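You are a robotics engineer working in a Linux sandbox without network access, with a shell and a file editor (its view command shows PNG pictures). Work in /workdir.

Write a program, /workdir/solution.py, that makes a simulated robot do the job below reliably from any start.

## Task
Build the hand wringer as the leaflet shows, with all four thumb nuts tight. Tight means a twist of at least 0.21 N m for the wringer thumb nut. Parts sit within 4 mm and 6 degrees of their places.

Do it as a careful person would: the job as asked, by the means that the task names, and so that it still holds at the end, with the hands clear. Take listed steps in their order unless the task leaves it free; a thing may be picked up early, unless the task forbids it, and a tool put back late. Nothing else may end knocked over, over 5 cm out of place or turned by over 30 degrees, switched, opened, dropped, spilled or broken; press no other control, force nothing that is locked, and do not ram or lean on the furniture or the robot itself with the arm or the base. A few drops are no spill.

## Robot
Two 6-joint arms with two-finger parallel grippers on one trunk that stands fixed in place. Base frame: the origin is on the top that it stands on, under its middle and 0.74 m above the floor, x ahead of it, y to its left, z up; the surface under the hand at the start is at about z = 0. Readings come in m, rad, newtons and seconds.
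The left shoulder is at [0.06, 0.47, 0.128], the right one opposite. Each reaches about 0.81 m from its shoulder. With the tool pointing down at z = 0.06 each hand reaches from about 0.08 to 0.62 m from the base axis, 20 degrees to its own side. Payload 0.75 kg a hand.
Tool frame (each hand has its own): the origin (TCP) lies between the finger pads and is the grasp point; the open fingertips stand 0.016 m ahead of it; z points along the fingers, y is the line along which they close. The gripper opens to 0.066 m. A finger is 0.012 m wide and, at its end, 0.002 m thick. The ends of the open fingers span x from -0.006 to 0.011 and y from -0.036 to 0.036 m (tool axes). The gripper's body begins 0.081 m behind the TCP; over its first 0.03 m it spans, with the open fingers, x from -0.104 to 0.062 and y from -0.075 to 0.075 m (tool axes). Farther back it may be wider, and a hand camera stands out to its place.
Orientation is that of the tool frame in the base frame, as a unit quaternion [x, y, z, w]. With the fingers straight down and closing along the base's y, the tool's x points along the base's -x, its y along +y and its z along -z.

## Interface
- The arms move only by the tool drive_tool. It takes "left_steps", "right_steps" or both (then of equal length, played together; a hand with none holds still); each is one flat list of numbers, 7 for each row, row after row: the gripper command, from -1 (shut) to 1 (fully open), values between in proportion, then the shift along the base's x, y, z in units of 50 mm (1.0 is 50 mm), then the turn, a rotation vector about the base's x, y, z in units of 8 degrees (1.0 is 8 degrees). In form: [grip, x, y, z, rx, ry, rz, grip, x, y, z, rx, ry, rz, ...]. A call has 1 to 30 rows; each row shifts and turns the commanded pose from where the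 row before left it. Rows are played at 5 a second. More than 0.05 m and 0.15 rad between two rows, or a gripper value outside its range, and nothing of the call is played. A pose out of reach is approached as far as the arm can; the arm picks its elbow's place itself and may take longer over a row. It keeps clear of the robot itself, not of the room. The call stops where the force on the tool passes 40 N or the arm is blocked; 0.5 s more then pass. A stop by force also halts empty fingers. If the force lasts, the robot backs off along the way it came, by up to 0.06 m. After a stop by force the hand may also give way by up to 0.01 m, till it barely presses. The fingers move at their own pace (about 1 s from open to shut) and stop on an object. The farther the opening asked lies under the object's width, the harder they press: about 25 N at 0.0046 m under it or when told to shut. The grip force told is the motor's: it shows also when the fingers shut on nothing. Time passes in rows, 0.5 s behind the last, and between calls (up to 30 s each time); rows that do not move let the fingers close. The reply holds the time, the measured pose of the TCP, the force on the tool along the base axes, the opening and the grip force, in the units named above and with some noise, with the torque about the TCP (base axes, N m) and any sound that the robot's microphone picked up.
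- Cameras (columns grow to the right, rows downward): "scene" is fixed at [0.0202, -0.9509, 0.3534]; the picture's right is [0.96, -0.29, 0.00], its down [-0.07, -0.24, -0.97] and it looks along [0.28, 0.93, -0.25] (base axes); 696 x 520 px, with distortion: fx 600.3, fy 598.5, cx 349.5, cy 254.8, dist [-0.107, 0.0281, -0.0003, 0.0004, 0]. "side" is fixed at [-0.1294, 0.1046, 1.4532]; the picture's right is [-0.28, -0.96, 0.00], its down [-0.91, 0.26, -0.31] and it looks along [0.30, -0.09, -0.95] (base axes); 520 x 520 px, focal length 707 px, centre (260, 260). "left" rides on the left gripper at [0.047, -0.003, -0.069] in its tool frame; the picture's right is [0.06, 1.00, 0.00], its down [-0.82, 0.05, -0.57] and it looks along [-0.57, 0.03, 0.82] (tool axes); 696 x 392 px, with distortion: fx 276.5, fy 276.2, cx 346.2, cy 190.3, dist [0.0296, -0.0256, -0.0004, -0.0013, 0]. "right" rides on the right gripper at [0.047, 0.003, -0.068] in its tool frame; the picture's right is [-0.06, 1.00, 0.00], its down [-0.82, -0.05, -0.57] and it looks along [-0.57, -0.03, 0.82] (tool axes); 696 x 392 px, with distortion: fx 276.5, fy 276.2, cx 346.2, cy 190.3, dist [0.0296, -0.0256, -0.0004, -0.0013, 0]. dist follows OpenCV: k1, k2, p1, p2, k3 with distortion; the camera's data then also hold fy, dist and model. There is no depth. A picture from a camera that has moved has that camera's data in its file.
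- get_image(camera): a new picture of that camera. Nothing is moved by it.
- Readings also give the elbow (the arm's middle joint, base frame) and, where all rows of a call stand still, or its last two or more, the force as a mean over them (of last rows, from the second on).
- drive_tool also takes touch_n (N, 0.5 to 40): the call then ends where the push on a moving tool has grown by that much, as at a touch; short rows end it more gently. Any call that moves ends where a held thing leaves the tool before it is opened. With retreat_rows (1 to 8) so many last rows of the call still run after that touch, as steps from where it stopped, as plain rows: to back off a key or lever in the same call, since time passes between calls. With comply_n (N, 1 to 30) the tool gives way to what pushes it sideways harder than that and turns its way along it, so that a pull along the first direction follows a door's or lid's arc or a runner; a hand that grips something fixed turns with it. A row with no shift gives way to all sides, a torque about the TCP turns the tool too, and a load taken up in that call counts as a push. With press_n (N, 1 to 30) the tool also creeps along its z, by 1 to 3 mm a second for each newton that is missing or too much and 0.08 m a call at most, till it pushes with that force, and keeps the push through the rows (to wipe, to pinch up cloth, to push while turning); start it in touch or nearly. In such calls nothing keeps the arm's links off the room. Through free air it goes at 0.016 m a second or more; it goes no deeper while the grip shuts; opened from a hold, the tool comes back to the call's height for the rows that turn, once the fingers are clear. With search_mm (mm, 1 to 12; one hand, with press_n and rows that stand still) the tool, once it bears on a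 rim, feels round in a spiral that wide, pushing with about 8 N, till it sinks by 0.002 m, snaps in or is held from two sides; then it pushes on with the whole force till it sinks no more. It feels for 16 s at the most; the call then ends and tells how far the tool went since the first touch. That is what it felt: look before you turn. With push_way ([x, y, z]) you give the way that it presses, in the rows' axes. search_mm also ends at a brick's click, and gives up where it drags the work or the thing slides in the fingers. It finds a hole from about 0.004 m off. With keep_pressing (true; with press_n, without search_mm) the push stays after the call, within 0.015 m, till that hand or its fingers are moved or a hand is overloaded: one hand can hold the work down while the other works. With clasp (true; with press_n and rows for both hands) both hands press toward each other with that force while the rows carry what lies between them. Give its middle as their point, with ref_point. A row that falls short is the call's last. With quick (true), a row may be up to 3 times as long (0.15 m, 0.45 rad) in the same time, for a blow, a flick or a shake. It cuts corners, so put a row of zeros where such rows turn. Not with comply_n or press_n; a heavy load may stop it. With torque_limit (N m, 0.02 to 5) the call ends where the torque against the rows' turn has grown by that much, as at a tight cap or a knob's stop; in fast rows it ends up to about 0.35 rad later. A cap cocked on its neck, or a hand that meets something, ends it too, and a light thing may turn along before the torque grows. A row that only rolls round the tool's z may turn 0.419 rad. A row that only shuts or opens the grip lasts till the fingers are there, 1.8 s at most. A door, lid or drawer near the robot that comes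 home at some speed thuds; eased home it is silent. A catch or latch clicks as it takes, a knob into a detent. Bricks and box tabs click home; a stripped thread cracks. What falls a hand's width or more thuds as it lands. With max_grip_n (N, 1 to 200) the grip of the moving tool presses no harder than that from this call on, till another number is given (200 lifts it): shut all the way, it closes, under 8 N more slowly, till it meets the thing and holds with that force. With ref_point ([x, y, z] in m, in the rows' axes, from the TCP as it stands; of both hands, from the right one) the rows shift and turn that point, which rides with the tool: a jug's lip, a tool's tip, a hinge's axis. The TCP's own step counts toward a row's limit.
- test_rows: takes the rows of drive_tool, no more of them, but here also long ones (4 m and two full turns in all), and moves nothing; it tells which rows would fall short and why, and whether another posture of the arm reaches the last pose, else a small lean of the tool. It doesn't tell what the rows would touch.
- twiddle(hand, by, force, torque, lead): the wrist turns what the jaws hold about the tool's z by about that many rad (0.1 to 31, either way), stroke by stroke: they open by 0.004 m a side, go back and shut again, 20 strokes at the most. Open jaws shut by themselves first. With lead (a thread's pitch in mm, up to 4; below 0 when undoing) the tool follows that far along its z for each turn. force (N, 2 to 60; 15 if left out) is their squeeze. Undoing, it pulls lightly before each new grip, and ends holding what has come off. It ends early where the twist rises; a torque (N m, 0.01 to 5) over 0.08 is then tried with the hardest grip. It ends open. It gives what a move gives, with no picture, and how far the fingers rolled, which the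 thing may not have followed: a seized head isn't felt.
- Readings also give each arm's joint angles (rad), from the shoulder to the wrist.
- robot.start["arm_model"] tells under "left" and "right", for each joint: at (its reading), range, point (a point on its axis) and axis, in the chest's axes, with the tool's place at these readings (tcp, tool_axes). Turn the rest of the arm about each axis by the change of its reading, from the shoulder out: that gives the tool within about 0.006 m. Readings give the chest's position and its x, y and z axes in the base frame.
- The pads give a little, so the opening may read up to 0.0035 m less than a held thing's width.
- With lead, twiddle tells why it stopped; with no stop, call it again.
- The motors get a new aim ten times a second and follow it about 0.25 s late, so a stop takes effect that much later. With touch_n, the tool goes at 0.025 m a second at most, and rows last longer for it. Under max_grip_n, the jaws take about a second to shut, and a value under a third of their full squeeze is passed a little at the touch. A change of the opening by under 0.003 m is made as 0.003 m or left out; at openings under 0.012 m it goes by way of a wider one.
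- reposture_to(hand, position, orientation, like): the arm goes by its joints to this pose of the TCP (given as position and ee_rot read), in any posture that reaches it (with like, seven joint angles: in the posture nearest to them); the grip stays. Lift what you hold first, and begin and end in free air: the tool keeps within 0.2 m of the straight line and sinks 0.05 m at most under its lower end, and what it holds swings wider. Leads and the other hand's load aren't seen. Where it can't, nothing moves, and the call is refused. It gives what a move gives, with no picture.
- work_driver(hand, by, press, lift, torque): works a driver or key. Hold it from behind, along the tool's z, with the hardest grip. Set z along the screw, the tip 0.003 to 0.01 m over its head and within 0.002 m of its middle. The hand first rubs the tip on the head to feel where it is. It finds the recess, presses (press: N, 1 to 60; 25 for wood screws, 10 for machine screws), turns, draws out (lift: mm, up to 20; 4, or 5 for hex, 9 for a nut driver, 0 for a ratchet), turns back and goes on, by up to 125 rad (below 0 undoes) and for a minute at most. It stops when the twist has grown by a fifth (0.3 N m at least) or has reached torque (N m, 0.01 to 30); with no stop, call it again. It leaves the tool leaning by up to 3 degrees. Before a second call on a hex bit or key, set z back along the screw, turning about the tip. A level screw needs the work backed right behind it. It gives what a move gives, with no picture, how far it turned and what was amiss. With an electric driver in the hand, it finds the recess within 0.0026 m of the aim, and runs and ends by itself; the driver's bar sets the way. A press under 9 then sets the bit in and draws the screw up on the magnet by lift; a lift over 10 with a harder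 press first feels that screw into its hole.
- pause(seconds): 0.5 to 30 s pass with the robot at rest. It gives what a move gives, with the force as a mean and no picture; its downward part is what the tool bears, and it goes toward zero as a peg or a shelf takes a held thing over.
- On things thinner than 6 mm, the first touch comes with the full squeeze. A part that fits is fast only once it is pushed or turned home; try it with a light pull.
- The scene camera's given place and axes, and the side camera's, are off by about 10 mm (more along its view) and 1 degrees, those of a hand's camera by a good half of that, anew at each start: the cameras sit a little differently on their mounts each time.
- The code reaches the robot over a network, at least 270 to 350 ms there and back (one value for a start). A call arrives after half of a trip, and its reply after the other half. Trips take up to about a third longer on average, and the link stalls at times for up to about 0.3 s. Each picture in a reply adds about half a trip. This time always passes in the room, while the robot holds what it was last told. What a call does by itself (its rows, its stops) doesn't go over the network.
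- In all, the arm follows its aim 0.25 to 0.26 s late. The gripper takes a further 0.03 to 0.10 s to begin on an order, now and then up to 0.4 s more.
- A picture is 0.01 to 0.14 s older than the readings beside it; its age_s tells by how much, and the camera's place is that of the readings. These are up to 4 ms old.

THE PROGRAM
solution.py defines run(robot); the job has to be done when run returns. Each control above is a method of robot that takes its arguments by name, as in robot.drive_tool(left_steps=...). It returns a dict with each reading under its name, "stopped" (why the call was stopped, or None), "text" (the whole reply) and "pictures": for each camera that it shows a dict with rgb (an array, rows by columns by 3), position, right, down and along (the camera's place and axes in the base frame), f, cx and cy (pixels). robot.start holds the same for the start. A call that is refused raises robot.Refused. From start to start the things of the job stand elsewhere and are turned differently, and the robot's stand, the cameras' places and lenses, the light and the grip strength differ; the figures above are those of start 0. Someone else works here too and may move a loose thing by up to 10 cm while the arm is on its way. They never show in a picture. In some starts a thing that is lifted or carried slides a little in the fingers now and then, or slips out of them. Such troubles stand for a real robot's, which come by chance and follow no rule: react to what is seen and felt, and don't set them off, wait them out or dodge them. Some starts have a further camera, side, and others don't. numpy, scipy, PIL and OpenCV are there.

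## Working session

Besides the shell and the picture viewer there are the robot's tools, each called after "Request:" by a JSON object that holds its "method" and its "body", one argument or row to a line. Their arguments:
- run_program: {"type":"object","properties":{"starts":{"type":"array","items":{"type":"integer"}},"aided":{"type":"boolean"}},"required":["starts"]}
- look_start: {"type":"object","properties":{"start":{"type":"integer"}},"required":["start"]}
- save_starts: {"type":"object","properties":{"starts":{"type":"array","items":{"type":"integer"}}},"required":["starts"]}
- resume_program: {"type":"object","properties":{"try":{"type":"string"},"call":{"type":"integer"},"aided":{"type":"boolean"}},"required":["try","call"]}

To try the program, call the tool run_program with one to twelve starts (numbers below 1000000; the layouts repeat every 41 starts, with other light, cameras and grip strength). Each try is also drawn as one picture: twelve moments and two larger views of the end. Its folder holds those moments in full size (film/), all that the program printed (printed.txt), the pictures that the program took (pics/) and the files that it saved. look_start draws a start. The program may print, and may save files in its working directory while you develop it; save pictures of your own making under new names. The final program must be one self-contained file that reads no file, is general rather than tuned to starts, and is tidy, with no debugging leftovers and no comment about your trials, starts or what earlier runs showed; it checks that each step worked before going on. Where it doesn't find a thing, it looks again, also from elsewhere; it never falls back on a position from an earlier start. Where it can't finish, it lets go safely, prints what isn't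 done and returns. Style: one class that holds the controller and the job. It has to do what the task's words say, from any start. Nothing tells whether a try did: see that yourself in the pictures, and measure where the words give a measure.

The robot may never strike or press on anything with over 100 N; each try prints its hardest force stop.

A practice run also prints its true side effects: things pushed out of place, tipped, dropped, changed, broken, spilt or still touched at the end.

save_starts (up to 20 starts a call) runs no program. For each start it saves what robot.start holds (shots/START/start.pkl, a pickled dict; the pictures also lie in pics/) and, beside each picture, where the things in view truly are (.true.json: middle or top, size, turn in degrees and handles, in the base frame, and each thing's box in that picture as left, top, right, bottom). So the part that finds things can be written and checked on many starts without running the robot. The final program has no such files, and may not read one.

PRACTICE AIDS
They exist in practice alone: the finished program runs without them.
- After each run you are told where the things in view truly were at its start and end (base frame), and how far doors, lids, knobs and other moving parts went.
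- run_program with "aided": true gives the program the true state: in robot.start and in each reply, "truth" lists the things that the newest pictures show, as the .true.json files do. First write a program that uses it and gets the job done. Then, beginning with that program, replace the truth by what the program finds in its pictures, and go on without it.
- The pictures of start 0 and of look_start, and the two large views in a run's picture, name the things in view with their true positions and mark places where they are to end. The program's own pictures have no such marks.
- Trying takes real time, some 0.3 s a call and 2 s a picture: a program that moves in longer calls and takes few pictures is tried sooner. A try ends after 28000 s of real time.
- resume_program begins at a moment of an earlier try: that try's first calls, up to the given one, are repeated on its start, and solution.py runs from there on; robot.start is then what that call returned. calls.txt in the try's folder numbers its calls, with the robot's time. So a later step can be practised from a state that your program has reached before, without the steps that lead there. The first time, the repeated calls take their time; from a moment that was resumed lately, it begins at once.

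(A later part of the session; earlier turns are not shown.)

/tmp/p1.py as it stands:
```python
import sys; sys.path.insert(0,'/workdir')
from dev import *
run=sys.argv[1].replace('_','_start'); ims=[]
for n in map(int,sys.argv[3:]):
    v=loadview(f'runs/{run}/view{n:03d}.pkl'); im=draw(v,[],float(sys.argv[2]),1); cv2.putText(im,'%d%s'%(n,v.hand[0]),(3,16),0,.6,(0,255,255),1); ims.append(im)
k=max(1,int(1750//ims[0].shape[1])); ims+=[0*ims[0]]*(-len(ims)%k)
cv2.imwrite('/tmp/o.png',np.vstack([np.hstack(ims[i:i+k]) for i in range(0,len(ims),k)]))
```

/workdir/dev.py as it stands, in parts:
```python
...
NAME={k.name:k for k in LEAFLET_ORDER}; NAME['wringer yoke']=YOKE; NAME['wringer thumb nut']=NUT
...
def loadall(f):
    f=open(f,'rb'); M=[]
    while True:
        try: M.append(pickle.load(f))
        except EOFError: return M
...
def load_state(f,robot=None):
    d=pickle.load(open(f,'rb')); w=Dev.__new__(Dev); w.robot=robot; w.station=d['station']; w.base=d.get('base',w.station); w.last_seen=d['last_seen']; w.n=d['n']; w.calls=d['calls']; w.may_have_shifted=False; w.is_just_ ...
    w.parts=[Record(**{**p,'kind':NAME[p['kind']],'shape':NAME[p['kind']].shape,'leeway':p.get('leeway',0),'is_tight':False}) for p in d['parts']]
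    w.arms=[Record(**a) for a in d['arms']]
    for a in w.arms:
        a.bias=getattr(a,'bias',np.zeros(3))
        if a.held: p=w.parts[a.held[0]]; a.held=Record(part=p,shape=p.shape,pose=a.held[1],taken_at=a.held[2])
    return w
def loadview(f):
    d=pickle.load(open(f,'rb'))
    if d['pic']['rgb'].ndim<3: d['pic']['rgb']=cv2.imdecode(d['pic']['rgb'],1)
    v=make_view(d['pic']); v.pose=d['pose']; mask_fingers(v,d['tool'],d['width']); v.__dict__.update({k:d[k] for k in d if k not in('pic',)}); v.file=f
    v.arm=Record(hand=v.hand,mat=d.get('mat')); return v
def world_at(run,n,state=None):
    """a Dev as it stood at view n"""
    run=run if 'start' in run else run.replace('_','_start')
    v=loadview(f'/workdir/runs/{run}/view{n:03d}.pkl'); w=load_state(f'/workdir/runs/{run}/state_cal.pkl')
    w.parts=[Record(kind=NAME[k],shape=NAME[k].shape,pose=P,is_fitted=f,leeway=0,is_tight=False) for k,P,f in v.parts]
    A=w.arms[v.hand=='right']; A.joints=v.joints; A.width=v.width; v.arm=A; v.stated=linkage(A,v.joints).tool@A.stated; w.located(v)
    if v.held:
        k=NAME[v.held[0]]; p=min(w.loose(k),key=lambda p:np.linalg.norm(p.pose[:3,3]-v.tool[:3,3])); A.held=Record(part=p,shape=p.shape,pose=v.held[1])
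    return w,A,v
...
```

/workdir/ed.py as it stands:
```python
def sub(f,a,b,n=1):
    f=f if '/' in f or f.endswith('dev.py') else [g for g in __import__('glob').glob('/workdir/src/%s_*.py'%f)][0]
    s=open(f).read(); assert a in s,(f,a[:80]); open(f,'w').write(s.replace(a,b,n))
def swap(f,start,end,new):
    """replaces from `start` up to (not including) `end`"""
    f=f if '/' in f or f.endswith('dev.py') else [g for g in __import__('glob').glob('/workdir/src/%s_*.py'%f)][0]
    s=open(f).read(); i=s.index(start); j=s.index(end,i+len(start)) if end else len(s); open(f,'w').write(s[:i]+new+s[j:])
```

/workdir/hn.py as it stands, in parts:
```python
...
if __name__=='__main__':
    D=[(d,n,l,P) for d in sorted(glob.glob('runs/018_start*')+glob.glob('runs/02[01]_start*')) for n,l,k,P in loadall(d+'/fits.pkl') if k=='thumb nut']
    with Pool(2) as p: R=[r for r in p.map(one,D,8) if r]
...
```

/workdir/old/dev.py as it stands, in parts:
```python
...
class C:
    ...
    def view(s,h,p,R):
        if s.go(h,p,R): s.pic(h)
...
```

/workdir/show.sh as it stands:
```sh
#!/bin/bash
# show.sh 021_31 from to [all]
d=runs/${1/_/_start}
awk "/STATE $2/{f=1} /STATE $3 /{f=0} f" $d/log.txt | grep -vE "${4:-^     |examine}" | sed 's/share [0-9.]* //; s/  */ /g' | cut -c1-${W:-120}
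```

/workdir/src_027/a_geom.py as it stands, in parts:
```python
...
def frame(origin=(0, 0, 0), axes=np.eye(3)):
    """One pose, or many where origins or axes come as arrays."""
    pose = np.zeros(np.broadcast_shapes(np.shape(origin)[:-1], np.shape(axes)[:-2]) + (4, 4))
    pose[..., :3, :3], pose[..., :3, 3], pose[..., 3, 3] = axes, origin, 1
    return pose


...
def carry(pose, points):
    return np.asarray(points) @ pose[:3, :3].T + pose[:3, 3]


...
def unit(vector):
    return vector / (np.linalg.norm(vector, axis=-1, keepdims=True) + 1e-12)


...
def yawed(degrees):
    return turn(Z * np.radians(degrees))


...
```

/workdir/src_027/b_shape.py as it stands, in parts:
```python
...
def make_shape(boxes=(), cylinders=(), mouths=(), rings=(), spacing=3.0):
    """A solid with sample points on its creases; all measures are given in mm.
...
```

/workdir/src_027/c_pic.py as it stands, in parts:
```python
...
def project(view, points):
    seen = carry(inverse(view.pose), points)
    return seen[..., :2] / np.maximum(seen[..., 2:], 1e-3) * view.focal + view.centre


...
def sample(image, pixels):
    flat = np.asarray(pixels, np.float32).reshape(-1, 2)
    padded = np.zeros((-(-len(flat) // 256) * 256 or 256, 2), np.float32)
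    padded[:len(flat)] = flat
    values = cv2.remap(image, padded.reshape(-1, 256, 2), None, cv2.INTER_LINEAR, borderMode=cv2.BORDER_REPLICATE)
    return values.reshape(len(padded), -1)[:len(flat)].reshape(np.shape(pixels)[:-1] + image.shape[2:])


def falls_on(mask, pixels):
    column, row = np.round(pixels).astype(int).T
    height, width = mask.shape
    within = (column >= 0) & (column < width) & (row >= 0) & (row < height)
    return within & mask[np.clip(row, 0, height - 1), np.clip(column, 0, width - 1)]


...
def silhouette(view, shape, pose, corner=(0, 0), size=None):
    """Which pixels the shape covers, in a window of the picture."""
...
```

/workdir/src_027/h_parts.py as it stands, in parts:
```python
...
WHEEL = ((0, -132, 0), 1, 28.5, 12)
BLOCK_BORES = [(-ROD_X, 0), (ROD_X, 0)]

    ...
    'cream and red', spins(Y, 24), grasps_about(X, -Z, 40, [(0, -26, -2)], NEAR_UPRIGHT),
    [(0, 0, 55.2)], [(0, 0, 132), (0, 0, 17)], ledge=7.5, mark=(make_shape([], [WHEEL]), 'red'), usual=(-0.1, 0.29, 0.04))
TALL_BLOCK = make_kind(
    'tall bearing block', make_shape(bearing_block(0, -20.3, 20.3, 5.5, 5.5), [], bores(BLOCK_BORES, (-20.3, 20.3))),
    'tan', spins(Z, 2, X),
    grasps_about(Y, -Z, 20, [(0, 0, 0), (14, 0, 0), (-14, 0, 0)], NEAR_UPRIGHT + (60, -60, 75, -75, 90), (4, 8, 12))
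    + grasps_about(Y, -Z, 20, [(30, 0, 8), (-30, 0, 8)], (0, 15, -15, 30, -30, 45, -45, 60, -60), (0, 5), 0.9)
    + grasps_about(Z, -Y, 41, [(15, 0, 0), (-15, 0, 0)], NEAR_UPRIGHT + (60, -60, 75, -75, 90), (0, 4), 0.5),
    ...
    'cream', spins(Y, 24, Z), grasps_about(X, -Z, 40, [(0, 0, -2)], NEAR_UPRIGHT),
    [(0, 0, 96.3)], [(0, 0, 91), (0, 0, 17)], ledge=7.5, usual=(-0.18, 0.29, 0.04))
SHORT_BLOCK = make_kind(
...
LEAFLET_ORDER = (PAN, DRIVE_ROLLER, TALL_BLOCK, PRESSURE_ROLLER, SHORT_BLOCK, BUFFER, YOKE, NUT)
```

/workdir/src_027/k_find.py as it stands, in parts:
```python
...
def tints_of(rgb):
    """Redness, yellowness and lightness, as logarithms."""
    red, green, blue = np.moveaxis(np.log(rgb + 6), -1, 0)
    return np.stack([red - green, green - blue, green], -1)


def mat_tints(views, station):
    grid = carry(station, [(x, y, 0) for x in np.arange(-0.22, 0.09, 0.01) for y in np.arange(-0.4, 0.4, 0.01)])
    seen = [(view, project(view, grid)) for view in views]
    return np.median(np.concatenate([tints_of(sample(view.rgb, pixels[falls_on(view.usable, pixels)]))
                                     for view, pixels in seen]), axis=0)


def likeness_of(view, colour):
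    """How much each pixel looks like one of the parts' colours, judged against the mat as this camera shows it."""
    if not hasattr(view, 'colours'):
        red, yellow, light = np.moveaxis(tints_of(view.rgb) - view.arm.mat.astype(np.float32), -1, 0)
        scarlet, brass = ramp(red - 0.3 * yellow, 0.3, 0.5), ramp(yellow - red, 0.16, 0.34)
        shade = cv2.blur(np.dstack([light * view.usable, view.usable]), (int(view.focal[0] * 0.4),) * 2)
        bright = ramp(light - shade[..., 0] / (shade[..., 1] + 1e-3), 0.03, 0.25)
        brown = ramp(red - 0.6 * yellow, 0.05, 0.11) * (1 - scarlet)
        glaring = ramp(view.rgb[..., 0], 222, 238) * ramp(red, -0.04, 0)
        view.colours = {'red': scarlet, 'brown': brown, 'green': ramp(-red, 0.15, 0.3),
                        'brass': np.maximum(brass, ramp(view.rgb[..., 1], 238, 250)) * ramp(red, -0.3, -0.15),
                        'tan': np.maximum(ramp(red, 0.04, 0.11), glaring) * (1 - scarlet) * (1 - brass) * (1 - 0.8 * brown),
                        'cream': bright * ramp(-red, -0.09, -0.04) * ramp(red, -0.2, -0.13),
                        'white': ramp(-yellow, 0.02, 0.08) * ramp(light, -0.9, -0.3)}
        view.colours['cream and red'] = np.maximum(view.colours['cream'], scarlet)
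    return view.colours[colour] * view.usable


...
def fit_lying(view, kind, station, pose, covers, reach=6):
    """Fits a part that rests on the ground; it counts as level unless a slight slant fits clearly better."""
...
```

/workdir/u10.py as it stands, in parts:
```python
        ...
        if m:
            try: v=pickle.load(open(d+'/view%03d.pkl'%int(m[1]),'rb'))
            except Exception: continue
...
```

View /tmp/o.png

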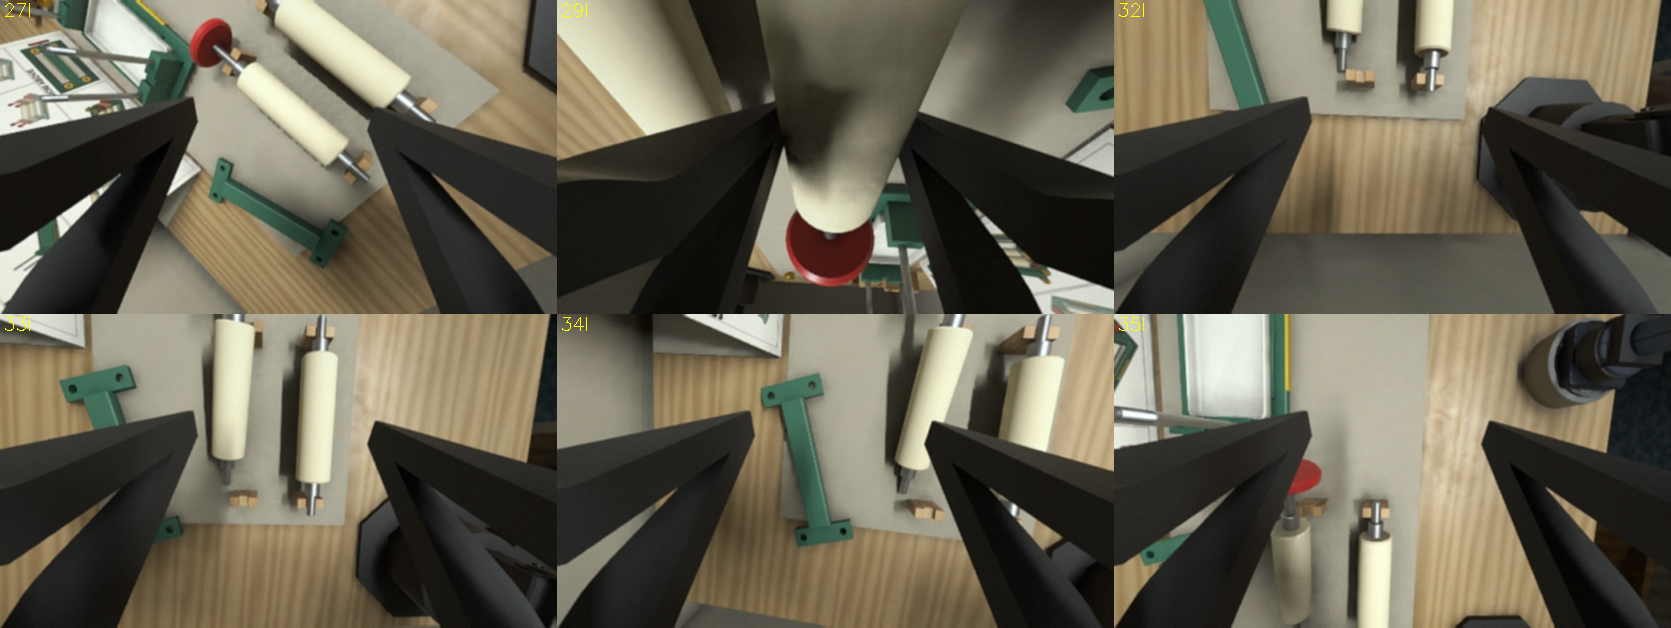

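```bash
cd /workdir && ./show.sh 027_88 cal tall1 'err|view|crept|open' | cut -c1-130 | awk '/found|examine.*tall|SETBACK|STATE|plan/' | head -60; python /tmp/p1.py 027_88 0.8 16 17 18 19 20 21
```

```text
STATE cal call 24 t 47 cpu 21
 found drive roller [326.7 289.2 50.3] up [ 0. -0. 1.]
 found pressure roller [246. 289.5 50.9] up [-0. -0. 1.]
 found yoke [500.6 361.9 19.1] up [-0. -0. 1.]
 found drip pan [234.1 -54.6 17.7] up [-0. 0. 1.]
 found rubber buffer [ 373.7 -151.8 18.7] up [ 0. -0. 1.]
 found rubber buffer [ 308.2 -286.2 18.7] up [ 0. -0. 1.]
 found rubber buffer [ 236. -407.5 18.7] up [-0. -0. 1.]
 found rubber buffer [ 334.2 -362.5 18.7] up [-0. -0. 1.]
 found thumb nut [ 199. -314.9 16.4] up [0. 0. 1.]
 found thumb nut [ 190.9 -233.7 16.5] up [-0. -0. 1.]
 found thumb nut [ 465.9 -261.2 16.5] up [ 0. -0. 1.]
 found thumb nut [ 266.4 -321.8 19.2] up [ 0.39 -0.03 0.92]
 found short bearing block [ 511. -359.1 18.8] up [ 0. -0. 1.]
 examine v26 tall bearing block True 0.57 [ 0.7 -0.6 0.3] [ 0. -0. -0.]
 found tall bearing block [ 384.2 -230.2 30. ] up [ 0. -0. 1.]
 examine v27 tall bearing block False 0.33 [0. 0. 0.] [0. 0. 0.]
 found short bearing block [ 374.3 -437.1 18.5] up [ 0.15 -0.22 0.97]
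 found tall bearing block [ 382.3 -227.9 29.3] up [0. 0. 1.]
 examine v53 tall bearing block False 0.09 [0. 0. 0.] [0. 0. 0.]
 examine v57 tall bearing block False 0.07 [0. 0. 0.] [0. 0. 0.]
 examine v62 tall bearing block True 0.76 [ 2.1 -1.6 1.1] [ 0.1 0. -0.2]
 found tall bearing block [ 384.5 -229.9 29.8] up [ 0. -0. 1.]
STATE drip0 call 140 t 385 cpu 117
 plan drip pan left cost 1.92 [234.1 -54.6 17.7] up [-0. 0. 1.] lean 8 w3 cpu 1.7
 examine v86 tall bearing block False 0.35 [0. 0. 0.] [0. 0. 0.]
 examine v110 tall bearing block True 0.62 [ 1.8 -1.6 1.3] [ 0. -0. -0.2]
 found tall bearing block [ 384.4 -230. 30. ] up [ 0. -0. 1.]
 examine v112 tall bearing block False 0.15 [0. 0. 0.] [0. 0. 0.]
 examine v123 tall bearing block True 0.77 [ 1.6 -5.4 1.3] [-0. -0.1 -0. ]
 found tall bearing block [ 384.2 -230.1 30.6] up [-0. -0. 1.]
STATE drive0 call 283 t 749 cpu 181
 plan drive roller left cost 1.37 [327.1 288.2 51.7] up [0. 0. 1.] lean 15 w40 cpu 0.1
STATE tall0 call 309 t 810 cpu 183
 plan tall bearing block right cost 4.57 [ 384.2 -230.1 30.6] up [-0. -0. 1.] lean 8 w20 cpu 1.5
 examine v130 tall bearing block False 0.11 [0. 0. 0.] [0. 0. 0.]
 SETBACK the tall bearing block is no longer where it was
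 found tall bearing block [ 383.4 -229.9 29.5] up [-0. -0. 1.]
 examine v144 tall bearing block False 0.25 [0. 0. 0.] [0. 0. 0.]
 examine v164 tall bearing block True 0.48 [ 1.9 -0.8 0.8] [ 0. -0. -0.4]
 found tall bearing block [ 384.7 -229.3 30.7] up [ 0. -0. 1.]
 examine v169 tall bearing block False 0.39 [0. 0. 0.] [0. 0. 0.]
 SETBACK there is no tall bearing block to be seen
 examine v186 tall bearing block True 0.55 [ 0.5 -1.3 1.6] [-0. -0.1 -0.3]
 found tall bearing block [ 384.3 -230. 30.9] up [-0. -0. 1.]
 examine v195 tall bearing block False 0.34 [0. 0. 0.] [0. 0. 0.]
 examine v215 tall bearing block False 0.11 [0. 0. 0.] [0. 0. 0.]
 SETBACK there is no tall bearing block to be seen
 examine v237 tall bearing block True 0.78 [ 0.8 -0. 0.4] [ 0. 0. -0.]
 found tall bearing block [ 384.1 -230. 30. ] up [ 0. -0. 1.]
 examine v246 tall bearing block False 0.35 [0. 0. 0.] [0. 0. 0.]
 found tall bearing block [ 382.6 -228.5 28.7] up [-0. -0. 1.]
 plan tall bearing block right cost 4.61 [ 382.6 -228.5 28.7] up [-0. -0. 1.] lean 7 w20 cpu 1.3
 examine v282 tall bearing block True 0.60 [ 1.3 -1.1 1.9] [ 0. 0.1 -0.1]
 examine v285 tall bearing block True 0.77 [ 0.2 -0. 0.8] [ 0.2 -0.1 0.3]
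 plan tall bearing block left cost 1.37 [234.3 -0.8 29. ] up [ 0. -0. 1.] lean 15 w20 cpu 0.3
 examine v335 tall bearing block True 0.91 [ 2. -0.2 0.2] [-0. -0. 0.5]
```

View /tmp/o.png

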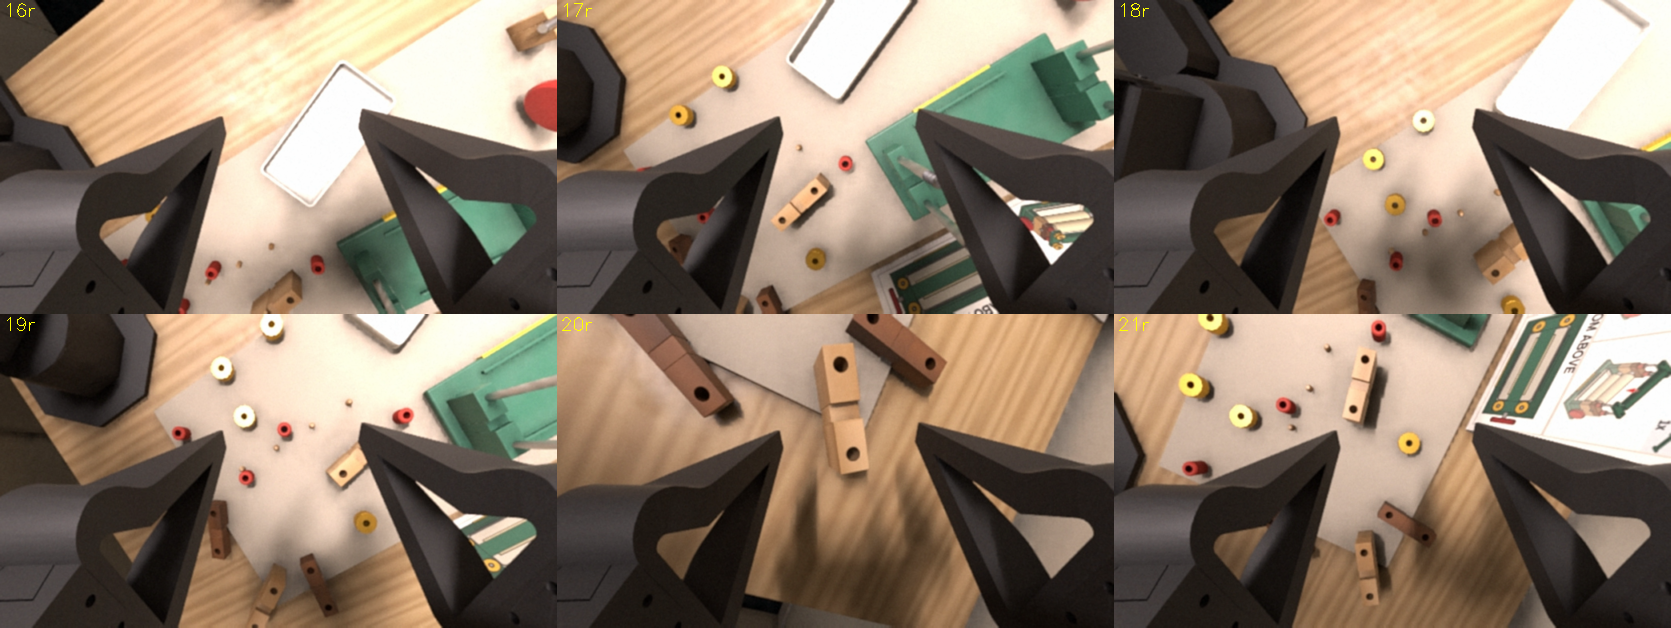

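```bash
cd /workdir && cat > /tmp/n15.py <<'E'
import sys; sys.path.insert(0,'/workdir')
from dev import *
import dev; dev.log=lambda *a:None
def tp(t): return frame(t['centre'],yawed(t['yaw']+90))
for n in (17,19,20,21,26,27,53,57,62,110,123,130,164):
    w,A,v=world_at('027_88',n); out=''
    for t in v.truth:
        if t['name']=='tall bearing block':
            best=max((fit_lying(v,TALL_BLOCK,w.station,frame(t['centre'],yawed(t['yaw']+d)),[],8) for d in (0,90)),key=lambda f:f.support)
            m=(cv2.erode(silhouette(v,TALL_BLOCK.shape,best.pose),np.ones((3,3)))>0)&v.usable
            if m.sum()<100 or best.share<.5: continue
            T=tints_of(v.rgb)[m]-A.mat
            print(n,v.hand[0],'mat',A.mat.round(2),'sup %.2f rat %.2f'%(best.support,best.rating),'rgb',np.median(v.rgb[m],0).round(),'tint',np.median(T,0).round(2),{c:round(float(likeness_of(v,c)[m].mean()),2) for c in ('tan','brown','brass','red')})
E
python /tmp/n15.py; rm -f log.txt fits.pkl; ls bench* mkbench.py cache | head -20; sed -n 1,40p bench.py
```

```text
17 r mat [0.   0.11 5.38] sup 0.74 rat 0.43 rgb [244. 186. 135.] tint [ 0.26  0.2  -0.12] {'tan': 0.24, 'brown': 0.95, 'brass': 0.0, 'red': 0.0}
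19 r mat [0.   0.11 5.38] sup 0.74 rat 0.79 rgb [253. 206. 151.] tint [ 0.19  0.17 -0.02] {'tan': 0.61, 'brown': 0.49, 'brass': 0.0, 'red': 0.0}
19 r mat [0.   0.11 5.38] sup 0.60 rat 0.30 rgb [126.  90.  61.] tint [ 0.31  0.26 -0.81] {'tan': 0.2, 'brown': 1.0, 'brass': 0.0, 'red': 0.0}
20 r mat [0.   0.11 5.38] sup 0.74 rat 0.38 rgb [212. 160. 112.] tint [ 0.27  0.22 -0.27] {'tan': 0.2, 'brown': 0.99, 'brass': 0.0, 'red': 0.01}
21 r mat [0.   0.11 5.38] sup 0.71 rat 0.55 rgb [252. 202. 161.] tint [ 0.21  0.12 -0.04] {'tan': 0.32, 'brown': 0.85, 'brass': 0.0, 'red': 0.01}
21 r mat [0.   0.11 5.38] sup 0.72 rat 0.36 rgb [161. 118.  82.] tint [ 0.3   0.24 -0.56] {'tan': 0.2, 'brown': 1.0, 'brass': 0.0, 'red': 0.0}
26 r mat [0.   0.11 5.38] sup 0.75 rat 0.57 rgb [235. 179. 129.] tint [ 0.25  0.2  -0.15] {'tan': 0.3, 'brown': 0.87, 'brass': 0.0, 'red': 0.0}
27 r mat [0.   0.11 5.38] sup 0.70 rat 0.35 rgb [214. 163. 121.] tint [ 0.26  0.17 -0.25] {'tan': 0.2, 'brown': 0.99, 'brass': 0.0, 'red': 0.01}
53 r mat [0.   0.11 5.38] sup 0.74 rat 0.38 rgb [200. 150. 107.] tint [ 0.27  0.21 -0.33] {'tan': 0.21, 'brown': 0.99, 'brass': 0.0, 'red': 0.0}
57 r mat [0.   0.11 5.38] sup 0.68 rat 0.34 rgb [120.  87.  59.] tint [ 0.3   0.25 -0.85] {'tan': 0.2, 'brown': 1.0, 'brass': 0.0, 'red': 0.0}
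62 r mat [0.   0.11 5.38] sup 0.73 rat 0.76 rgb [246. 191. 140.] tint [ 0.23  0.2  -0.09] {'tan': 0.5, 'brown': 0.62, 'brass': 0.0, 'red': 0.01}
110 r mat [0.   0.11 5.38] sup 0.75 rat 0.63 rgb [238. 181. 130.] tint [ 0.25  0.2  -0.15] {'tan': 0.34, 'brown': 0.83, 'brass': 0.0, 'red': 0.0}
123 r mat [0.   0.11 5.38] sup 0.73 rat 0.77 rgb [254. 210. 163.] tint [ 0.18  0.14 -0.  ] {'tan': 0.52, 'brown': 0.59, 'brass': 0.01, 'red': 0.01}
130 r mat [0.   0.11 5.38] sup 0.80 rat 0.41 rgb [104.  77.  54.] tint [ 0.29  0.21 -0.96] {'tan': 0.21, 'brown': 0.96, 'brass': 0.0, 'red': 0.02}
164 r mat [0.   0.11 5.38] sup 0.74 rat 0.48 rgb [247. 187. 133.] tint [ 0.26  0.2  -0.12] {'tan': 0.26, 'brown': 0.92, 'brass': 0.0, 'red': 0.01}
bench.pkl
bench.py
mkbench.py

cache:
s8.pkl
from dev import *
import sys,dev
from multiprocessing import Pool
def one(b):
    f,first,off,new=b; v=loadview(f); k=NAME[v.held[0]]
    if len(sys.argv)>1 and not any(a in k.name for a in sys.argv[1].split(',')): return
    T=[t for t in v.truth if NAME.get(t['name']) is k]
    if not T: return
    def err(P):
        c=carry(P,(k.shape.low+k.shape.high)/2); t=min(T,key=lambda t:np.linalg.norm(np.array(t['centre'])-c)); e=(np.array(t['centre'])-off-c)@v.tool[:3,:3]
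        tl=min(angle_between(P[:3,2],Z),angle_between(P[:3,2],-Z)); tt=min(t['tilt'],180-t['tilt'])
        return np.r_[e*1e3,0 if 'roller' in k.name else tl-tt]
    covers=[Record(shape=STATION,pose=v.station)]
    fit=dev._fh(v,k,v.tool,first,covers)
    return f[5:].replace('start','').replace('/view',':')[:-4],k.name.split()[0],new,err(v.tool@first),err(fit.pose),fit.support,gap_between(fit.pose,v.tool@first)
if __name__=='__main__':
    R=[r for r in Pool(2).map(one,pickle.load(open('bench.pkl','rb'))) if r]
    pickle.dump(R,open('/tmp/R.pkl','wb'))
    for k in sorted({r[1] for r in R}):
        for new in (True,False):
            a=np.array([r[3] for r in R if r[1]==k and r[2]==new]); b=np.array([r[4] for r in R if r[1]==k and r[2]==new])
            if len(a): print(k,'first' if new else 'later',len(a),'dead',np.sqrt((a**2).mean(0)).round(1),'fit',np.sqrt((b**2).mean(0)).round(1),'med',np.median(abs(b),0).round(1),'sup %.2f'%np.median([r[5] for r in R if r[1]==k]))
    if '-v' in sys.argv:
        for r in R:
            if np.linalg.norm(r[4]*(1,1,1,.5))>float(sys.argv[-1]): print(r[0],r[1],'*'*r[2],r[3].round(0),r[4].round(0),'%.2f'%r[5])
```

```bash
cd /workdir && ls shots | wc -l; ls -d runs/0[12]*_start* | sed 's/_start.*//' | uniq -c | tr '\n' ' '; cat > /tmp/n16.py <<'E'
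import sys; sys.path.insert(0,'/workdir')
from dev import *
import dev; dev.log=lambda *a:None
from multiprocessing import Pool
def one(d):
    run=d[5:].replace('start','')
    try:
        w=load_state(d+'/state_cal.pkl'); out=dict(run=run,mat={},parts=[])
        V=[world_at(run,n)[2] for n in range(1,w.n+1)]
    except Exception as e: return None
    grid=carry(w.station,[(x,y,0) for x in np.arange(-0.22,0.09,0.01) for y in np.arange(-0.4,0.4,0.01)])
    for h in ('left','right'):
        out['mat'][h]=np.concatenate([sample(v.rgb,(p:=project(v,grid))[falls_on(v.usable,p)]) for v in V[-10:] if v.hand==h])
    for n,label,name,pose in loadall(d+'/fits.pkl'):
        k=NAME.get(name)
        if k is None or not (label.startswith('exam') and 'True' in label or label.startswith('inplace')): continue
        v=loadview(d+'/view%03d.pkl'%n)
        T=[t for t in v.truth or [] if NAME.get(t['name']) is k]
        if not T or min(np.linalg.norm(np.array(t['centre'])-pose[:3,3]) for t in T)>.018: continue
        m=(silhouette(v,k.shape,pose)>0)&v.usable
        if m.sum()<60: continue
        px=v.rgb[m]; px=px[np.random.default_rng(0).permutation(len(px))[:300]]
        out['parts'].append((n,v.hand,k.name,label.split()[0],px))
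    return out
R=[r for r in Pool(2).map(one,sorted(glob.glob('runs/02[013457]_start*'))) if r]
pickle.dump(R,open('/tmp/col.pkl','wb')); print(len(R))
E
timeout 570 python /tmp/n16.py; rm -f log.txt fits.pkl
```

```text
42
     10 runs/010       4 runs/011       4 runs/012       6 runs/013      12 runs/015      12 runs/016       1 runs/017      12 runs/018       1 runs/019      12 runs/020      12 runs/021      12 runs/022      12 runs/023      12 runs/024      12 runs/025      12 runs/026      12 runs/027 72
```

```bash
cd /workdir && cat > /tmp/n17.py <<'E'
import sys; sys.path.insert(0,'/workdir')
from dev import *
R=pickle.load(open('/tmp/col.pkl','rb')); rows=[]
for r in R:
    px=r['mat']['right']; old=np.median(tints_of(px),0); ok=px.max(1)<240; new=np.median(tints_of(px[ok]),0)
    def med(name):
        P=[p[4] for p in r['parts'] if p[2]==name and p[1]=='right' and p[3]=='exam']
        if not P: return np.full(3,np.nan)
        P=np.concatenate(P); return np.median(tints_of(P[P.max(1)<240]),0)
    t,s=med('tall bearing block'),med('short bearing block')
    f=lambda t,m:(t-m)[0]-.6*(t-m)[1]
    rows.append((f(t,old),'%s sat %.2f old %s new %s | tall %s b %.2f -> %.2f | short %s b %.2f -> %.2f'%(r['run'],1-ok.mean(),old.round(2),new.round(2),(t-new).round(2),f(t,old),f(t,new),(s-new).round(2),f(s,old),f(s,new)),f(t,new),f(s,new),f(s,old),1-ok.mean()))
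rows.sort(key=lambda r:-r[5])
for r in rows[:12]: print(r[1])
a=np.array([(r[0],r[2],r[4],r[3]) for r in rows]); print(np.nanpercentile(a,(0,5,50,95,100),axis=0))
E
python /tmp/n17.py
```

```text
027_88 sat 0.49 old [0.   0.11 5.38] new [0.   0.17 5.05] | tall [ 0.27  0.13 -0.04] b 0.15 -> 0.19 | short [ 0.36  0.06 -0.72] b 0.28 -> 0.32
021_37 sat 0.32 old [0.06 0.21 5.19] new [0.04 0.26 5.06] | tall [ 0.22  0.14 -0.16] b 0.08 -> 0.14 | short [ 0.3   0.08 -0.48] b 0.21 -> 0.26
025_65 sat 0.23 old [0.14 0.23 5.08] new [0.14 0.27 4.94] | tall [ 0.18  0.2  -0.28] b 0.04 -> 0.06 | short [ 0.22  0.06 -0.34] b 0.16 -> 0.18
024_48 sat 0.21 old [0.14 0.16 5.18] new [0.14 0.18 5.02] | tall [ 0.18  0.23 -0.19] b 0.03 -> 0.04 | short [ 0.25  0.11 -0.39] b 0.17 -> 0.19
023_48 sat 0.21 old [0.14 0.16 5.18] new [0.14 0.18 5.02] | tall [ 0.18  0.23 -0.06] b 0.03 -> 0.04 | short [ 0.26  0.13 -0.39] b 0.17 -> 0.18
025_69 sat 0.19 old [0.08 0.13 5.14] new [0.08 0.14 5.01] | tall [ 0.15  0.18 -0.23] b 0.04 -> 0.05 | short [ 0.29  0.18 -0.85] b 0.17 -> 0.18
023_41 sat 0.10 old [0.09 0.23 5.04] new [0.09 0.24 4.98] | tall [ 0.16  0.21 -0.18] b 0.03 -> 0.04 | short [ 0.3   0.23 -0.67] b 0.16 -> 0.16
021_39 sat 0.08 old [0.1  0.16 4.96] new [0.1  0.17 4.88] | tall [0.12 0.11 0.19] b 0.05 -> 0.05 | short [ 0.26  0.14 -0.55] b 0.18 -> 0.18
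021_38 sat 0.08 old [0.09 0.17 4.96] new [0.09 0.18 4.88] | tall [0.14 0.16 0.12] b 0.04 -> 0.04 | short [nan nan nan] b nan -> nan
020_12 sat 0.07 old [0.05 0.08 5.07] new [0.05 0.08 5.01] | tall [0.14 0.15 0.14] b 0.05 -> 0.05 | short [ 0.25  0.14 -0.56] b 0.17 -> 0.17
024_62 sat 0.07 old [0.04 0.11 5.03] new [0.04 0.11 4.99] | tall [ 0.19  0.28 -0.99] b 0.03 -> 0.03 | short [ 0.25  0.12 -0.38] b 0.17 -> 0.18
021_19 sat 0.07 old [0.09 0.15 4.9 ] new [0.09 0.16 4.86] | tall [0.14 0.17 0.11] b 0.04 -> 0.04 | short [ 0.24  0.1  -0.57] b 0.18 -> 0.18
[[0.026 0.027 0.144 0.144]
 [0.031 0.032 0.157 0.158]
 [0.042 0.043 0.169 0.17 ]
 [0.056 0.057 0.182 0.184]
 [0.151 0.192 0.281 0.322]]
```

```bash
cd /workdir && cat > /tmp/n18.py <<'E'
import sys; sys.path.insert(0,'/workdir')
from dev import *
R=pickle.load(open('/tmp/col.pkl','rb'))
for r in R:
    if r['run'] not in ('027_88','021_37','025_65','024_48','027_89'): continue
    for h in ('right','left'):
        px=r['mat'][h]; T=tints_of(px); print(r['run'],h,len(px),'green share %.2f'%(T[:,0]<-.1).mean(),end=' | ')
        for lo,hi in ((0,80),(80,120),(120,160),(160,200),(200,220),(220,240),(240,256)):
            m=(px.max(1)>=lo)&(px.max(1)<hi)&(T[:,0]>-.1)
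            if m.sum()>10: print('%d:%.0f%% %.2f %.2f'%(lo,100*m.mean(),*np.median(T[m],0)[:2]),end='; ')
        print()
E
python /tmp/n18.py;  python /tmp/p1.py 027_88 0.6 2 3 4 5 6 7 8 9
```

```text
021_37 right 6682 green share 0.30 | 0:3% 0.16 0.31; 80:3% 0.14 0.27; 120:8% 0.11 0.22; 160:10% 0.10 0.21; 200:5% 0.10 0.20; 220:9% 0.10 0.18; 240:32% 0.07 0.18; 
021_37 left 7834 green share 0.21 | 0:4% 0.25 0.33; 80:8% 0.11 0.23; 120:11% 0.09 0.19; 160:55% 0.08 0.17; 200:1% 0.08 0.16; 220:1% 0.03 0.08; 240:1% 0.02 0.08; 
024_48 right 6829 green share 0.25 | 0:4% 0.20 0.28; 80:4% 0.18 0.23; 120:10% 0.16 0.19; 160:8% 0.15 0.17; 200:9% 0.14 0.15; 220:19% 0.14 0.16; 240:21% 0.13 0.15; 
024_48 left 8307 green share 0.21 | 0:1% 0.29 0.29; 80:5% 0.15 0.17; 120:8% 0.07 0.13; 160:16% 0.06 0.10; 200:24% 0.06 0.09; 220:19% 0.06 0.09; 240:6% 0.00 0.01; 
025_65 right 7081 green share 0.26 | 0:4% 0.22 0.38; 80:5% 0.17 0.29; 120:11% 0.16 0.26; 160:11% 0.15 0.23; 200:9% 0.15 0.22; 220:11% 0.14 0.22; 240:23% 0.14 0.21; 
025_65 left 7795 green share 0.21 | 0:1% 0.20 0.30; 80:4% 0.09 0.20; 120:10% 0.07 0.18; 160:16% 0.06 0.15; 200:21% 0.05 0.14; 220:23% 0.05 0.14; 240:4% 0.04 0.13; 
027_88 right 7145 green share 0.23 | 0:1% 0.17 0.22; 80:4% 0.17 0.19; 120:5% 0.13 0.14; 160:9% 0.14 0.13; 200:3% 0.12 0.11; 220:6% 0.12 0.10; 240:49% 0.00 0.10; 
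027_88 left 6911 green share 0.23 | 0:3% 0.10 0.16; 80:9% 0.06 0.11; 120:14% 0.04 0.08; 160:34% 0.04 0.08; 200:10% 0.04 0.07; 220:2% 0.03 0.07; 240:5% -0.00 0.01; 
027_89 right 7090 green share 0.26 | 0:5% 0.15 0.27; 80:10% 0.12 0.19; 120:11% 0.10 0.17; 160:36% 0.09 0.14; 200:5% 0.09 0.15; 220:4% 0.03 0.07; 240:4% 0.03 0.07; 
027_89 left 7663 green share 0.21 | 0:2% 0.38 0.40; 80:7% 0.21 0.26; 120:13% 0.16 0.20; 160:37% 0.15 0.19; 200:15% 0.15 0.18; 220:2% 0.15 0.18; 240:3% 0.04 0.11; 
```

View /tmp/o.png

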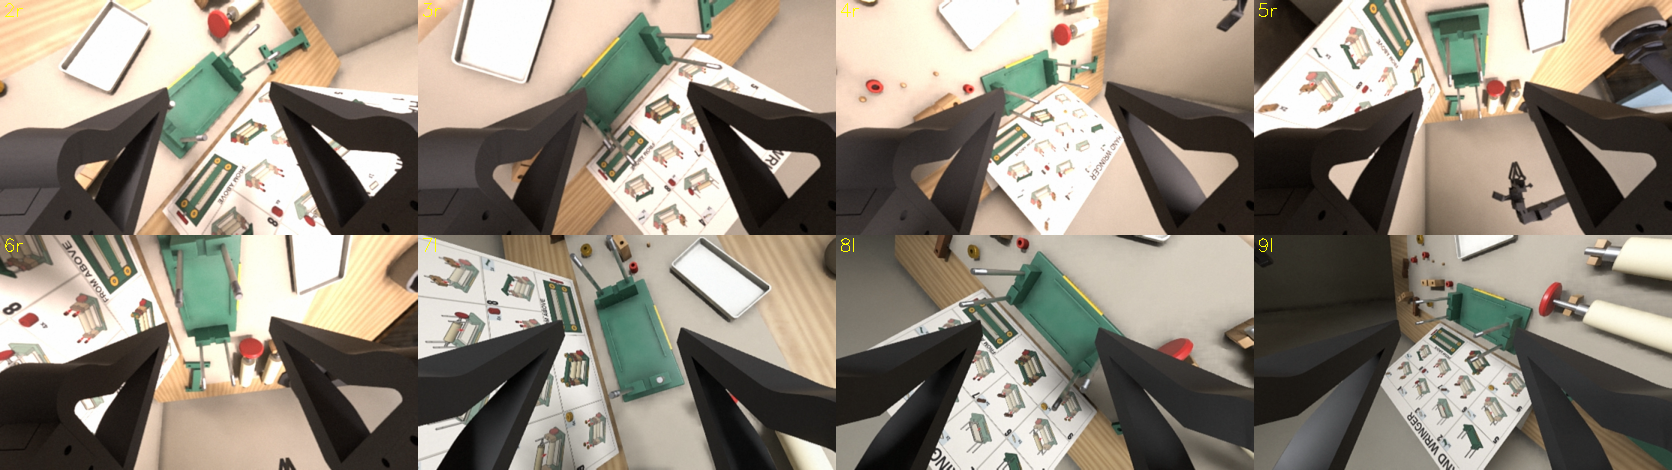

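```bash
cd /workdir && cat > /tmp/n19.py <<'E'
import sys; sys.path.insert(0,'/workdir')
from dev import *
import collections
R=pickle.load(open('/tmp/col.pkl','rb'))
def old(px): return np.median(tints_of(px),0)
def mk(q0,q1,hi=240):
    def f(px):
        T=tints_of(px); P=T[(px.max(1)<hi)&(T[:,0]>-.15)]
        return np.r_[np.percentile(P[:,0],q0),np.percentile(P[:,1],q1),np.median(T[:,2])]
    return f
def like(px,mat,c):
    v=Record(rgb=px[None].astype(np.float32),arm=Record(mat=mat),usable=np.ones((1,len(px)),bool),focal=np.array([276.,276]))
    return float(likeness_of(v,c).mean())
for nm,f in (('old',old),('50/50',mk(50,50)),('35/35',mk(35,35)),('35/50',mk(35,50)),('35/65',mk(35,65)),('35/65/248',mk(35,65,248))):
    D=np.array([f(r['mat'][h])-old(r['mat'][h]) for r in R for h in ('left','right')]); print(nm,'shift',np.median(D,0).round(3))
    S=collections.defaultdict(list)
    for r in R:
        m={h:f(r['mat'][h]) for h in ('left','right')}
        for n,h,name,lab,px in r['parts']:
            k=NAME[name]
            if 'roller' in name: continue
            S[name].append(like(px,m[h],k.colour))
            if name.startswith('short'): S['short as tan'].append(-like(px,m[h],'tan'))
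            if name.startswith('tall'): S['tall as brown'].append(-like(px,m[h],'brown'))
    print('   ',*['%s %s'%(k[:13],np.percentile(S[k],(0.5,3,15)).round(2)) for k in sorted(S)])
E
python /tmp/n19.py
```

```text
old shift [0. 0. 0.]
    drip pan [0.25 0.29 0.37] rubber buffer [0.47 0.59 0.64] short as tan [-0.35 -0.3  -0.26] short bearing [0.46 0.66 0.72] tall as brown [-0.87 -0.2  -0.11] tall bearing  [0.3  0.44 0.75] thumb nut [0.6  0.78 0.86] yoke [0.72 0.8  0.86]
50/50 shift [ 0.004 -0.007  0.   ]
    drip pan [0.22 0.24 0.3 ] rubber buffer [0.47 0.59 0.63] short as tan [-0.37 -0.32 -0.28] short bearing [0.42 0.63 0.69] tall as brown [-0.12 -0.1  -0.06] tall bearing  [0.36 0.69 0.78] thumb nut [0.6  0.78 0.86] yoke [0.73 0.81 0.86]
35/35 shift [ 0.001 -0.012  0.   ]
    drip pan [0.18 0.19 0.24] rubber buffer [0.47 0.59 0.64] short as tan [-0.37 -0.32 -0.28] short bearing [0.42 0.63 0.69] tall as brown [-0.13 -0.1  -0.06] tall bearing  [0.37 0.7  0.78] thumb nut [0.6  0.78 0.86] yoke [0.72 0.8  0.86]
35/50 shift [ 0.001 -0.007  0.   ]
    drip pan [0.22 0.24 0.3 ] rubber buffer [0.47 0.59 0.64] short as tan [-0.36 -0.31 -0.27] short bearing [0.43 0.64 0.7 ] tall as brown [-0.15 -0.12 -0.07] tall bearing  [0.36 0.7  0.77] thumb nut [0.6  0.78 0.86] yoke [0.72 0.8  0.86]
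35/65 shift [0.001 0.001 0.   ]
    drip pan [0.27 0.3  0.38] rubber buffer [0.47 0.59 0.64] short as tan [-0.34 -0.3  -0.26] short bearing [0.46 0.66 0.72] tall as brown [-0.2  -0.16 -0.1 ] tall bearing  [0.36 0.69 0.76] thumb nut [0.6  0.77 0.86] yoke [0.72 0.8  0.86]
35/65/248 shift [0.001 0.001 0.   ]
    drip pan [0.26 0.3  0.38] rubber buffer [0.47 0.59 0.64] short as tan [-0.34 -0.3  -0.26] short bearing [0.45 0.66 0.72] tall as brown [-0.19 -0.16 -0.1 ] tall bearing  [0.36 0.69 0.76] thumb nut [0.6  0.78 0.86] yoke [0.72 0.8  0.86]
```

```bash
cd /workdir && cat > /tmp/e32.py <<'E'
from ed import *
swap('k','def mat_tints(','def likeness_of(','''def mat_tints(views, station):
    """The mat's tints in some views; its hue is taken where it is neither overexposed nor hidden by the green base."""
    grid = carry(station, [(x, y, 0) for x in np.arange(-0.22, 0.09, 0.01) for y in np.arange(-0.4, 0.4, 0.01)])
    seen = [(view, project(view, grid)) for view in views]
    colours = np.concatenate([sample(view.rgb, pixels[falls_on(view.usable, pixels)]) for view, pixels in seen])
    red, yellow, light = tints_of(colours).T
    is_plain = (red > -0.15) & (colours.max(1) <= max(240, np.percentile(colours[red > -0.15].max(1), 10)))
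    return np.array([np.percentile(red[is_plain], 35), np.percentile(yellow[is_plain], 65), np.median(light)])


''')
sub('h','''ledge=7.5, mark=(make_shape([], [WHEEL]), 'red'), usual=(-0.1, 0.29, 0.04))''','''leans=ROLLER_LEANS, ledge=7.5, usual=(-0.1, 0.29, 0.04),
    mark=(make_shape([], [WHEEL]), 'red'))''')
sub('h','''ledge=7.5, usual=(-0.18''','''leans=ROLLER_LEANS, ledge=7.5, usual=(-0.18''')
sub('h','''BLOCK_BORES =''','''ROLLER_LEANS = tuple(unit(Z + slope * Y) for slope in (0.16, -0.16, 0.32, -0.32))
BLOCK_BORES =''')
E
PYTHONPATH=/workdir python /tmp/e32.py; cat src/g_search.py; python - <<'E'
import sys; sys.path.insert(0,'/workdir')
from vis import *
print([(k.name,len(k.attitudes),len(k.rests)) for k in LEAFLET_ORDER])
E
```

```text
# ---------------------------------------------------------------- searching a picture for a shape

def edge_field(view):
    """How marked an edge runs through each pixel, as a vector at twice the edge's angle."""
    if not hasattr(view, 'field'):
        smooth = cv2.GaussianBlur(view.rgb, (0, 0), 0.8)
        across, down = (cv2.Sobel(smooth, cv2.CV_32F, *order, scale=0.125) for order in ((1, 0), (0, 1)))
        level = contrast(across, smooth)[0], contrast(down, smooth)[0]
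        rising, falling = (contrast((across + sign * down) * np.float32(0.5 ** 0.5), smooth)[0] for sign in (1, -1))
        field = np.dstack([level[0] ** 2 - level[1] ** 2, rising ** 2 - falling ** 2])
        field *= (view.usable / (level[0] ** 2 + level[1] ** 2 + 0.035 ** 2))[..., None]
        view.field = cv2.GaussianBlur(field, (0, 0), 1.2)
    return view.field


def match_shape(view, shape, pose, likeness, reach):
    """Slides a shape over the picture by up to reach (m): its best level shift and how well colour and edges agree."""
    corners = project(view, carry(pose, np.concatenate(shape.hulls)))
    depth = (pose[:3, 3] - view.pose[:3, 3]) @ view.pose[:3, 2]
    slide = int(reach * view.focal[0] / max(depth, 0.05)) + 1
    bounds = np.array(view.usable.shape[::-1])
    corner = np.maximum(corners.min(0) - 5, -slide).astype(int)
    size = np.minimum(corners.max(0) + 6, bounds + slide).astype(int) - corner
    if depth < 0.03 or size.min() < 4:
        return pose, -1.0
    body = silhouette(view, shape, pose, corner, tuple(size))
    rim = cv2.dilate(body, np.ones((7, 7))) - body
    template = np.zeros(body.shape + (3,), np.float32)
    template[..., 0] = body / max(body.sum(), 1) - rim / max(rim.sum(), 1)
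    eye = carry(inverse(pose), view.pose[:3, 3])
    points, along = edge_samples(shape, eye)
    facing = ~blocked(shape, points, eye)
    pixels = project(view, carry(pose, points[facing]))
    run = (project(view, carry(pose, points[facing] + along[facing] * 0.1 * MM)) - pixels) @ (1, 1j)
    column, row = np.round(pixels - corner).astype(int).T
    within = (column >= 0) & (column < size[0]) & (row >= 0) & (row < size[1])
    doubled = (-run ** 2 / (abs(run) + 1e-9) / (abs(run).sum() + 1e-9))[within]
    np.add.at(template, (row[within], column[within]), np.c_[0 * doubled.real, doubled.real, doubled.imag] * 1.5)
    window = np.zeros((size[1] + 2 * slide, size[0] + 2 * slide, 3), np.float32)
    low, high = np.maximum(corner - slide, 0), np.minimum(corner + size + slide, bounds)
    source = np.s_[low[1]:high[1], low[0]:high[0]]
    low, high = low - corner + slide, high - corner + slide
    window[low[1]:high[1], low[0]:high[0]] = np.dstack([likeness[source], edge_field(view)[source]])
    _, score, _, place = cv2.minMaxLoc(cv2.matchTemplate(window, template, cv2.TM_CCORR))
    middle = point_at_height(view, project(view, pose[:3, 3]) + place - slide, pose[2, 3])
    return frame(middle, pose[:3, :3]), score


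def likeliest(view, shape, poses, nominal, covers, count):
    """Those of many poses near a nominal one whose edges agree best with the picture, no two of them alike."""
    edges, small = visible_edges(view, shape, nominal, covers), halved(view)
    placed = np.einsum('mij,nj->mni', poses[:, :3, :3], edges.points) + poses[:, None, :3, 3]
    pixels = project(small, placed)
    doubled = (edges.normals @ (1, 1j)) ** 2 * edges.weights
    scores = (sample(edge_field(small), pixels) * np.c_[doubled.real, doubled.imag]).sum((1, 2))
    found = []
    for _ in range(count if len(edges.points) else 0):
        found.append(scores.argmax())
        scores[np.linalg.norm(pixels - pixels[found[-1]], axis=2).mean(1) < 4] = -np.inf
    return poses[found]


[('drip pan', 12, 6), ('drive roller', 72, 12), ('tall bearing block', 36, 18), ('pressure roller', 36, 6), ('short bearing block', 72, 36), ('rubber buffer', 19, 7), ('yoke', 12, 6), ('thumb nut', 38, 14)]
```

Request:
{"method": "save_starts", "body": {
  "starts": [1000,1001,1002,1003,1004,1005,1006,1007,1008,1009,1010,1011,1012,1013,1014,1015,1016,1017,1018,1019]
}}

```text
shots/1000: start.pkl, pics/000_scene.true.json, pics/000_right.true.json, pics/000_left.true.json, pics/000_side.true.json
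shots/1001: start.pkl, pics/000_scene.true.json, pics/000_right.true.json, pics/000_left.true.json, pics/000_side.true.json
shots/1002: start.pkl, pics/000_scene.true.json, pics/000_right.true.json, pics/000_left.true.json, pics/000_side.true.json
shots/1003: start.pkl, pics/000_scene.true.json, pics/000_right.true.json, pics/000_left.true.json, pics/000_side.true.json
shots/1004: start.pkl, pics/000_scene.true.json, pics/000_right.true.json, pics/000_left.true.json, pics/000_side.true.json
shots/1005: start.pkl, pics/000_scene.true.json, pics/000_right.true.json, pics/000_left.true.json, pics/000_side.true.json
shots/1006: start.pkl, pics/000_scene.true.json, pics/000_right.true.json, pics/000_left.true.json, pics/000_side.true.json
shots/1007: start.pkl, pics/000_scene.true.json, pics/000_right.true.json, pics/000_left.true.json, pics/000_side.true.json
shots/1008: start.pkl, pics/000_scene.true.json, pics/000_right.true.json, pics/000_left.true.json, pics/000_side.true.json
shots/1009: start.pkl, pics/000_scene.true.json, pics/000_right.true.json, pics/000_left.true.json, pics/000_side.true.json
shots/1010: start.pkl, pics/000_scene.true.json, pics/000_right.true.json, pics/000_left.true.json, pics/000_side.true.json
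shots/1011: start.pkl, pics/000_scene.true.json, pics/000_right.true.json, pics/000_left.true.json, pics/000_side.true.json
shots/1012: start.pkl, pics/000_scene.true.json, pics/000_right.true.json, pics/000_left.true.json, pics/000_side.true.json
shots/1013: start.pkl, pics/000_scene.true.json, pics/000_right.true.json, pics/000_left.true.json, pics/000_side.true.json
shots/1014: start.pkl, pics/000_scene.true.json, pics/000_right.true.json, pics/000_left.true.json, pics/000_side.true.json
shots/1015: start.pkl, pics/000_scene.true.json, pics/000_right.true.json, pics/000_left.true.json, pics/000_side.true.json
shots/1016: start.pkl, pics/000_scene.true.json, pics/000_right.true.json, pics/000_left.true.json, pics/000_side.true.json
shots/1017: start.pkl, pics/000_scene.true.json, pics/000_right.true.json, pics/000_left.true.json, pics/000_side.true.json
shots/1018: start.pkl, pics/000_scene.true.json, pics/000_right.true.json, pics/000_left.true.json, pics/000_side.true.json
shots/1019: start.pkl, pics/000_scene.true.json, pics/000_right.true.json, pics/000_left.true.json, pics/000_side.true.json
```

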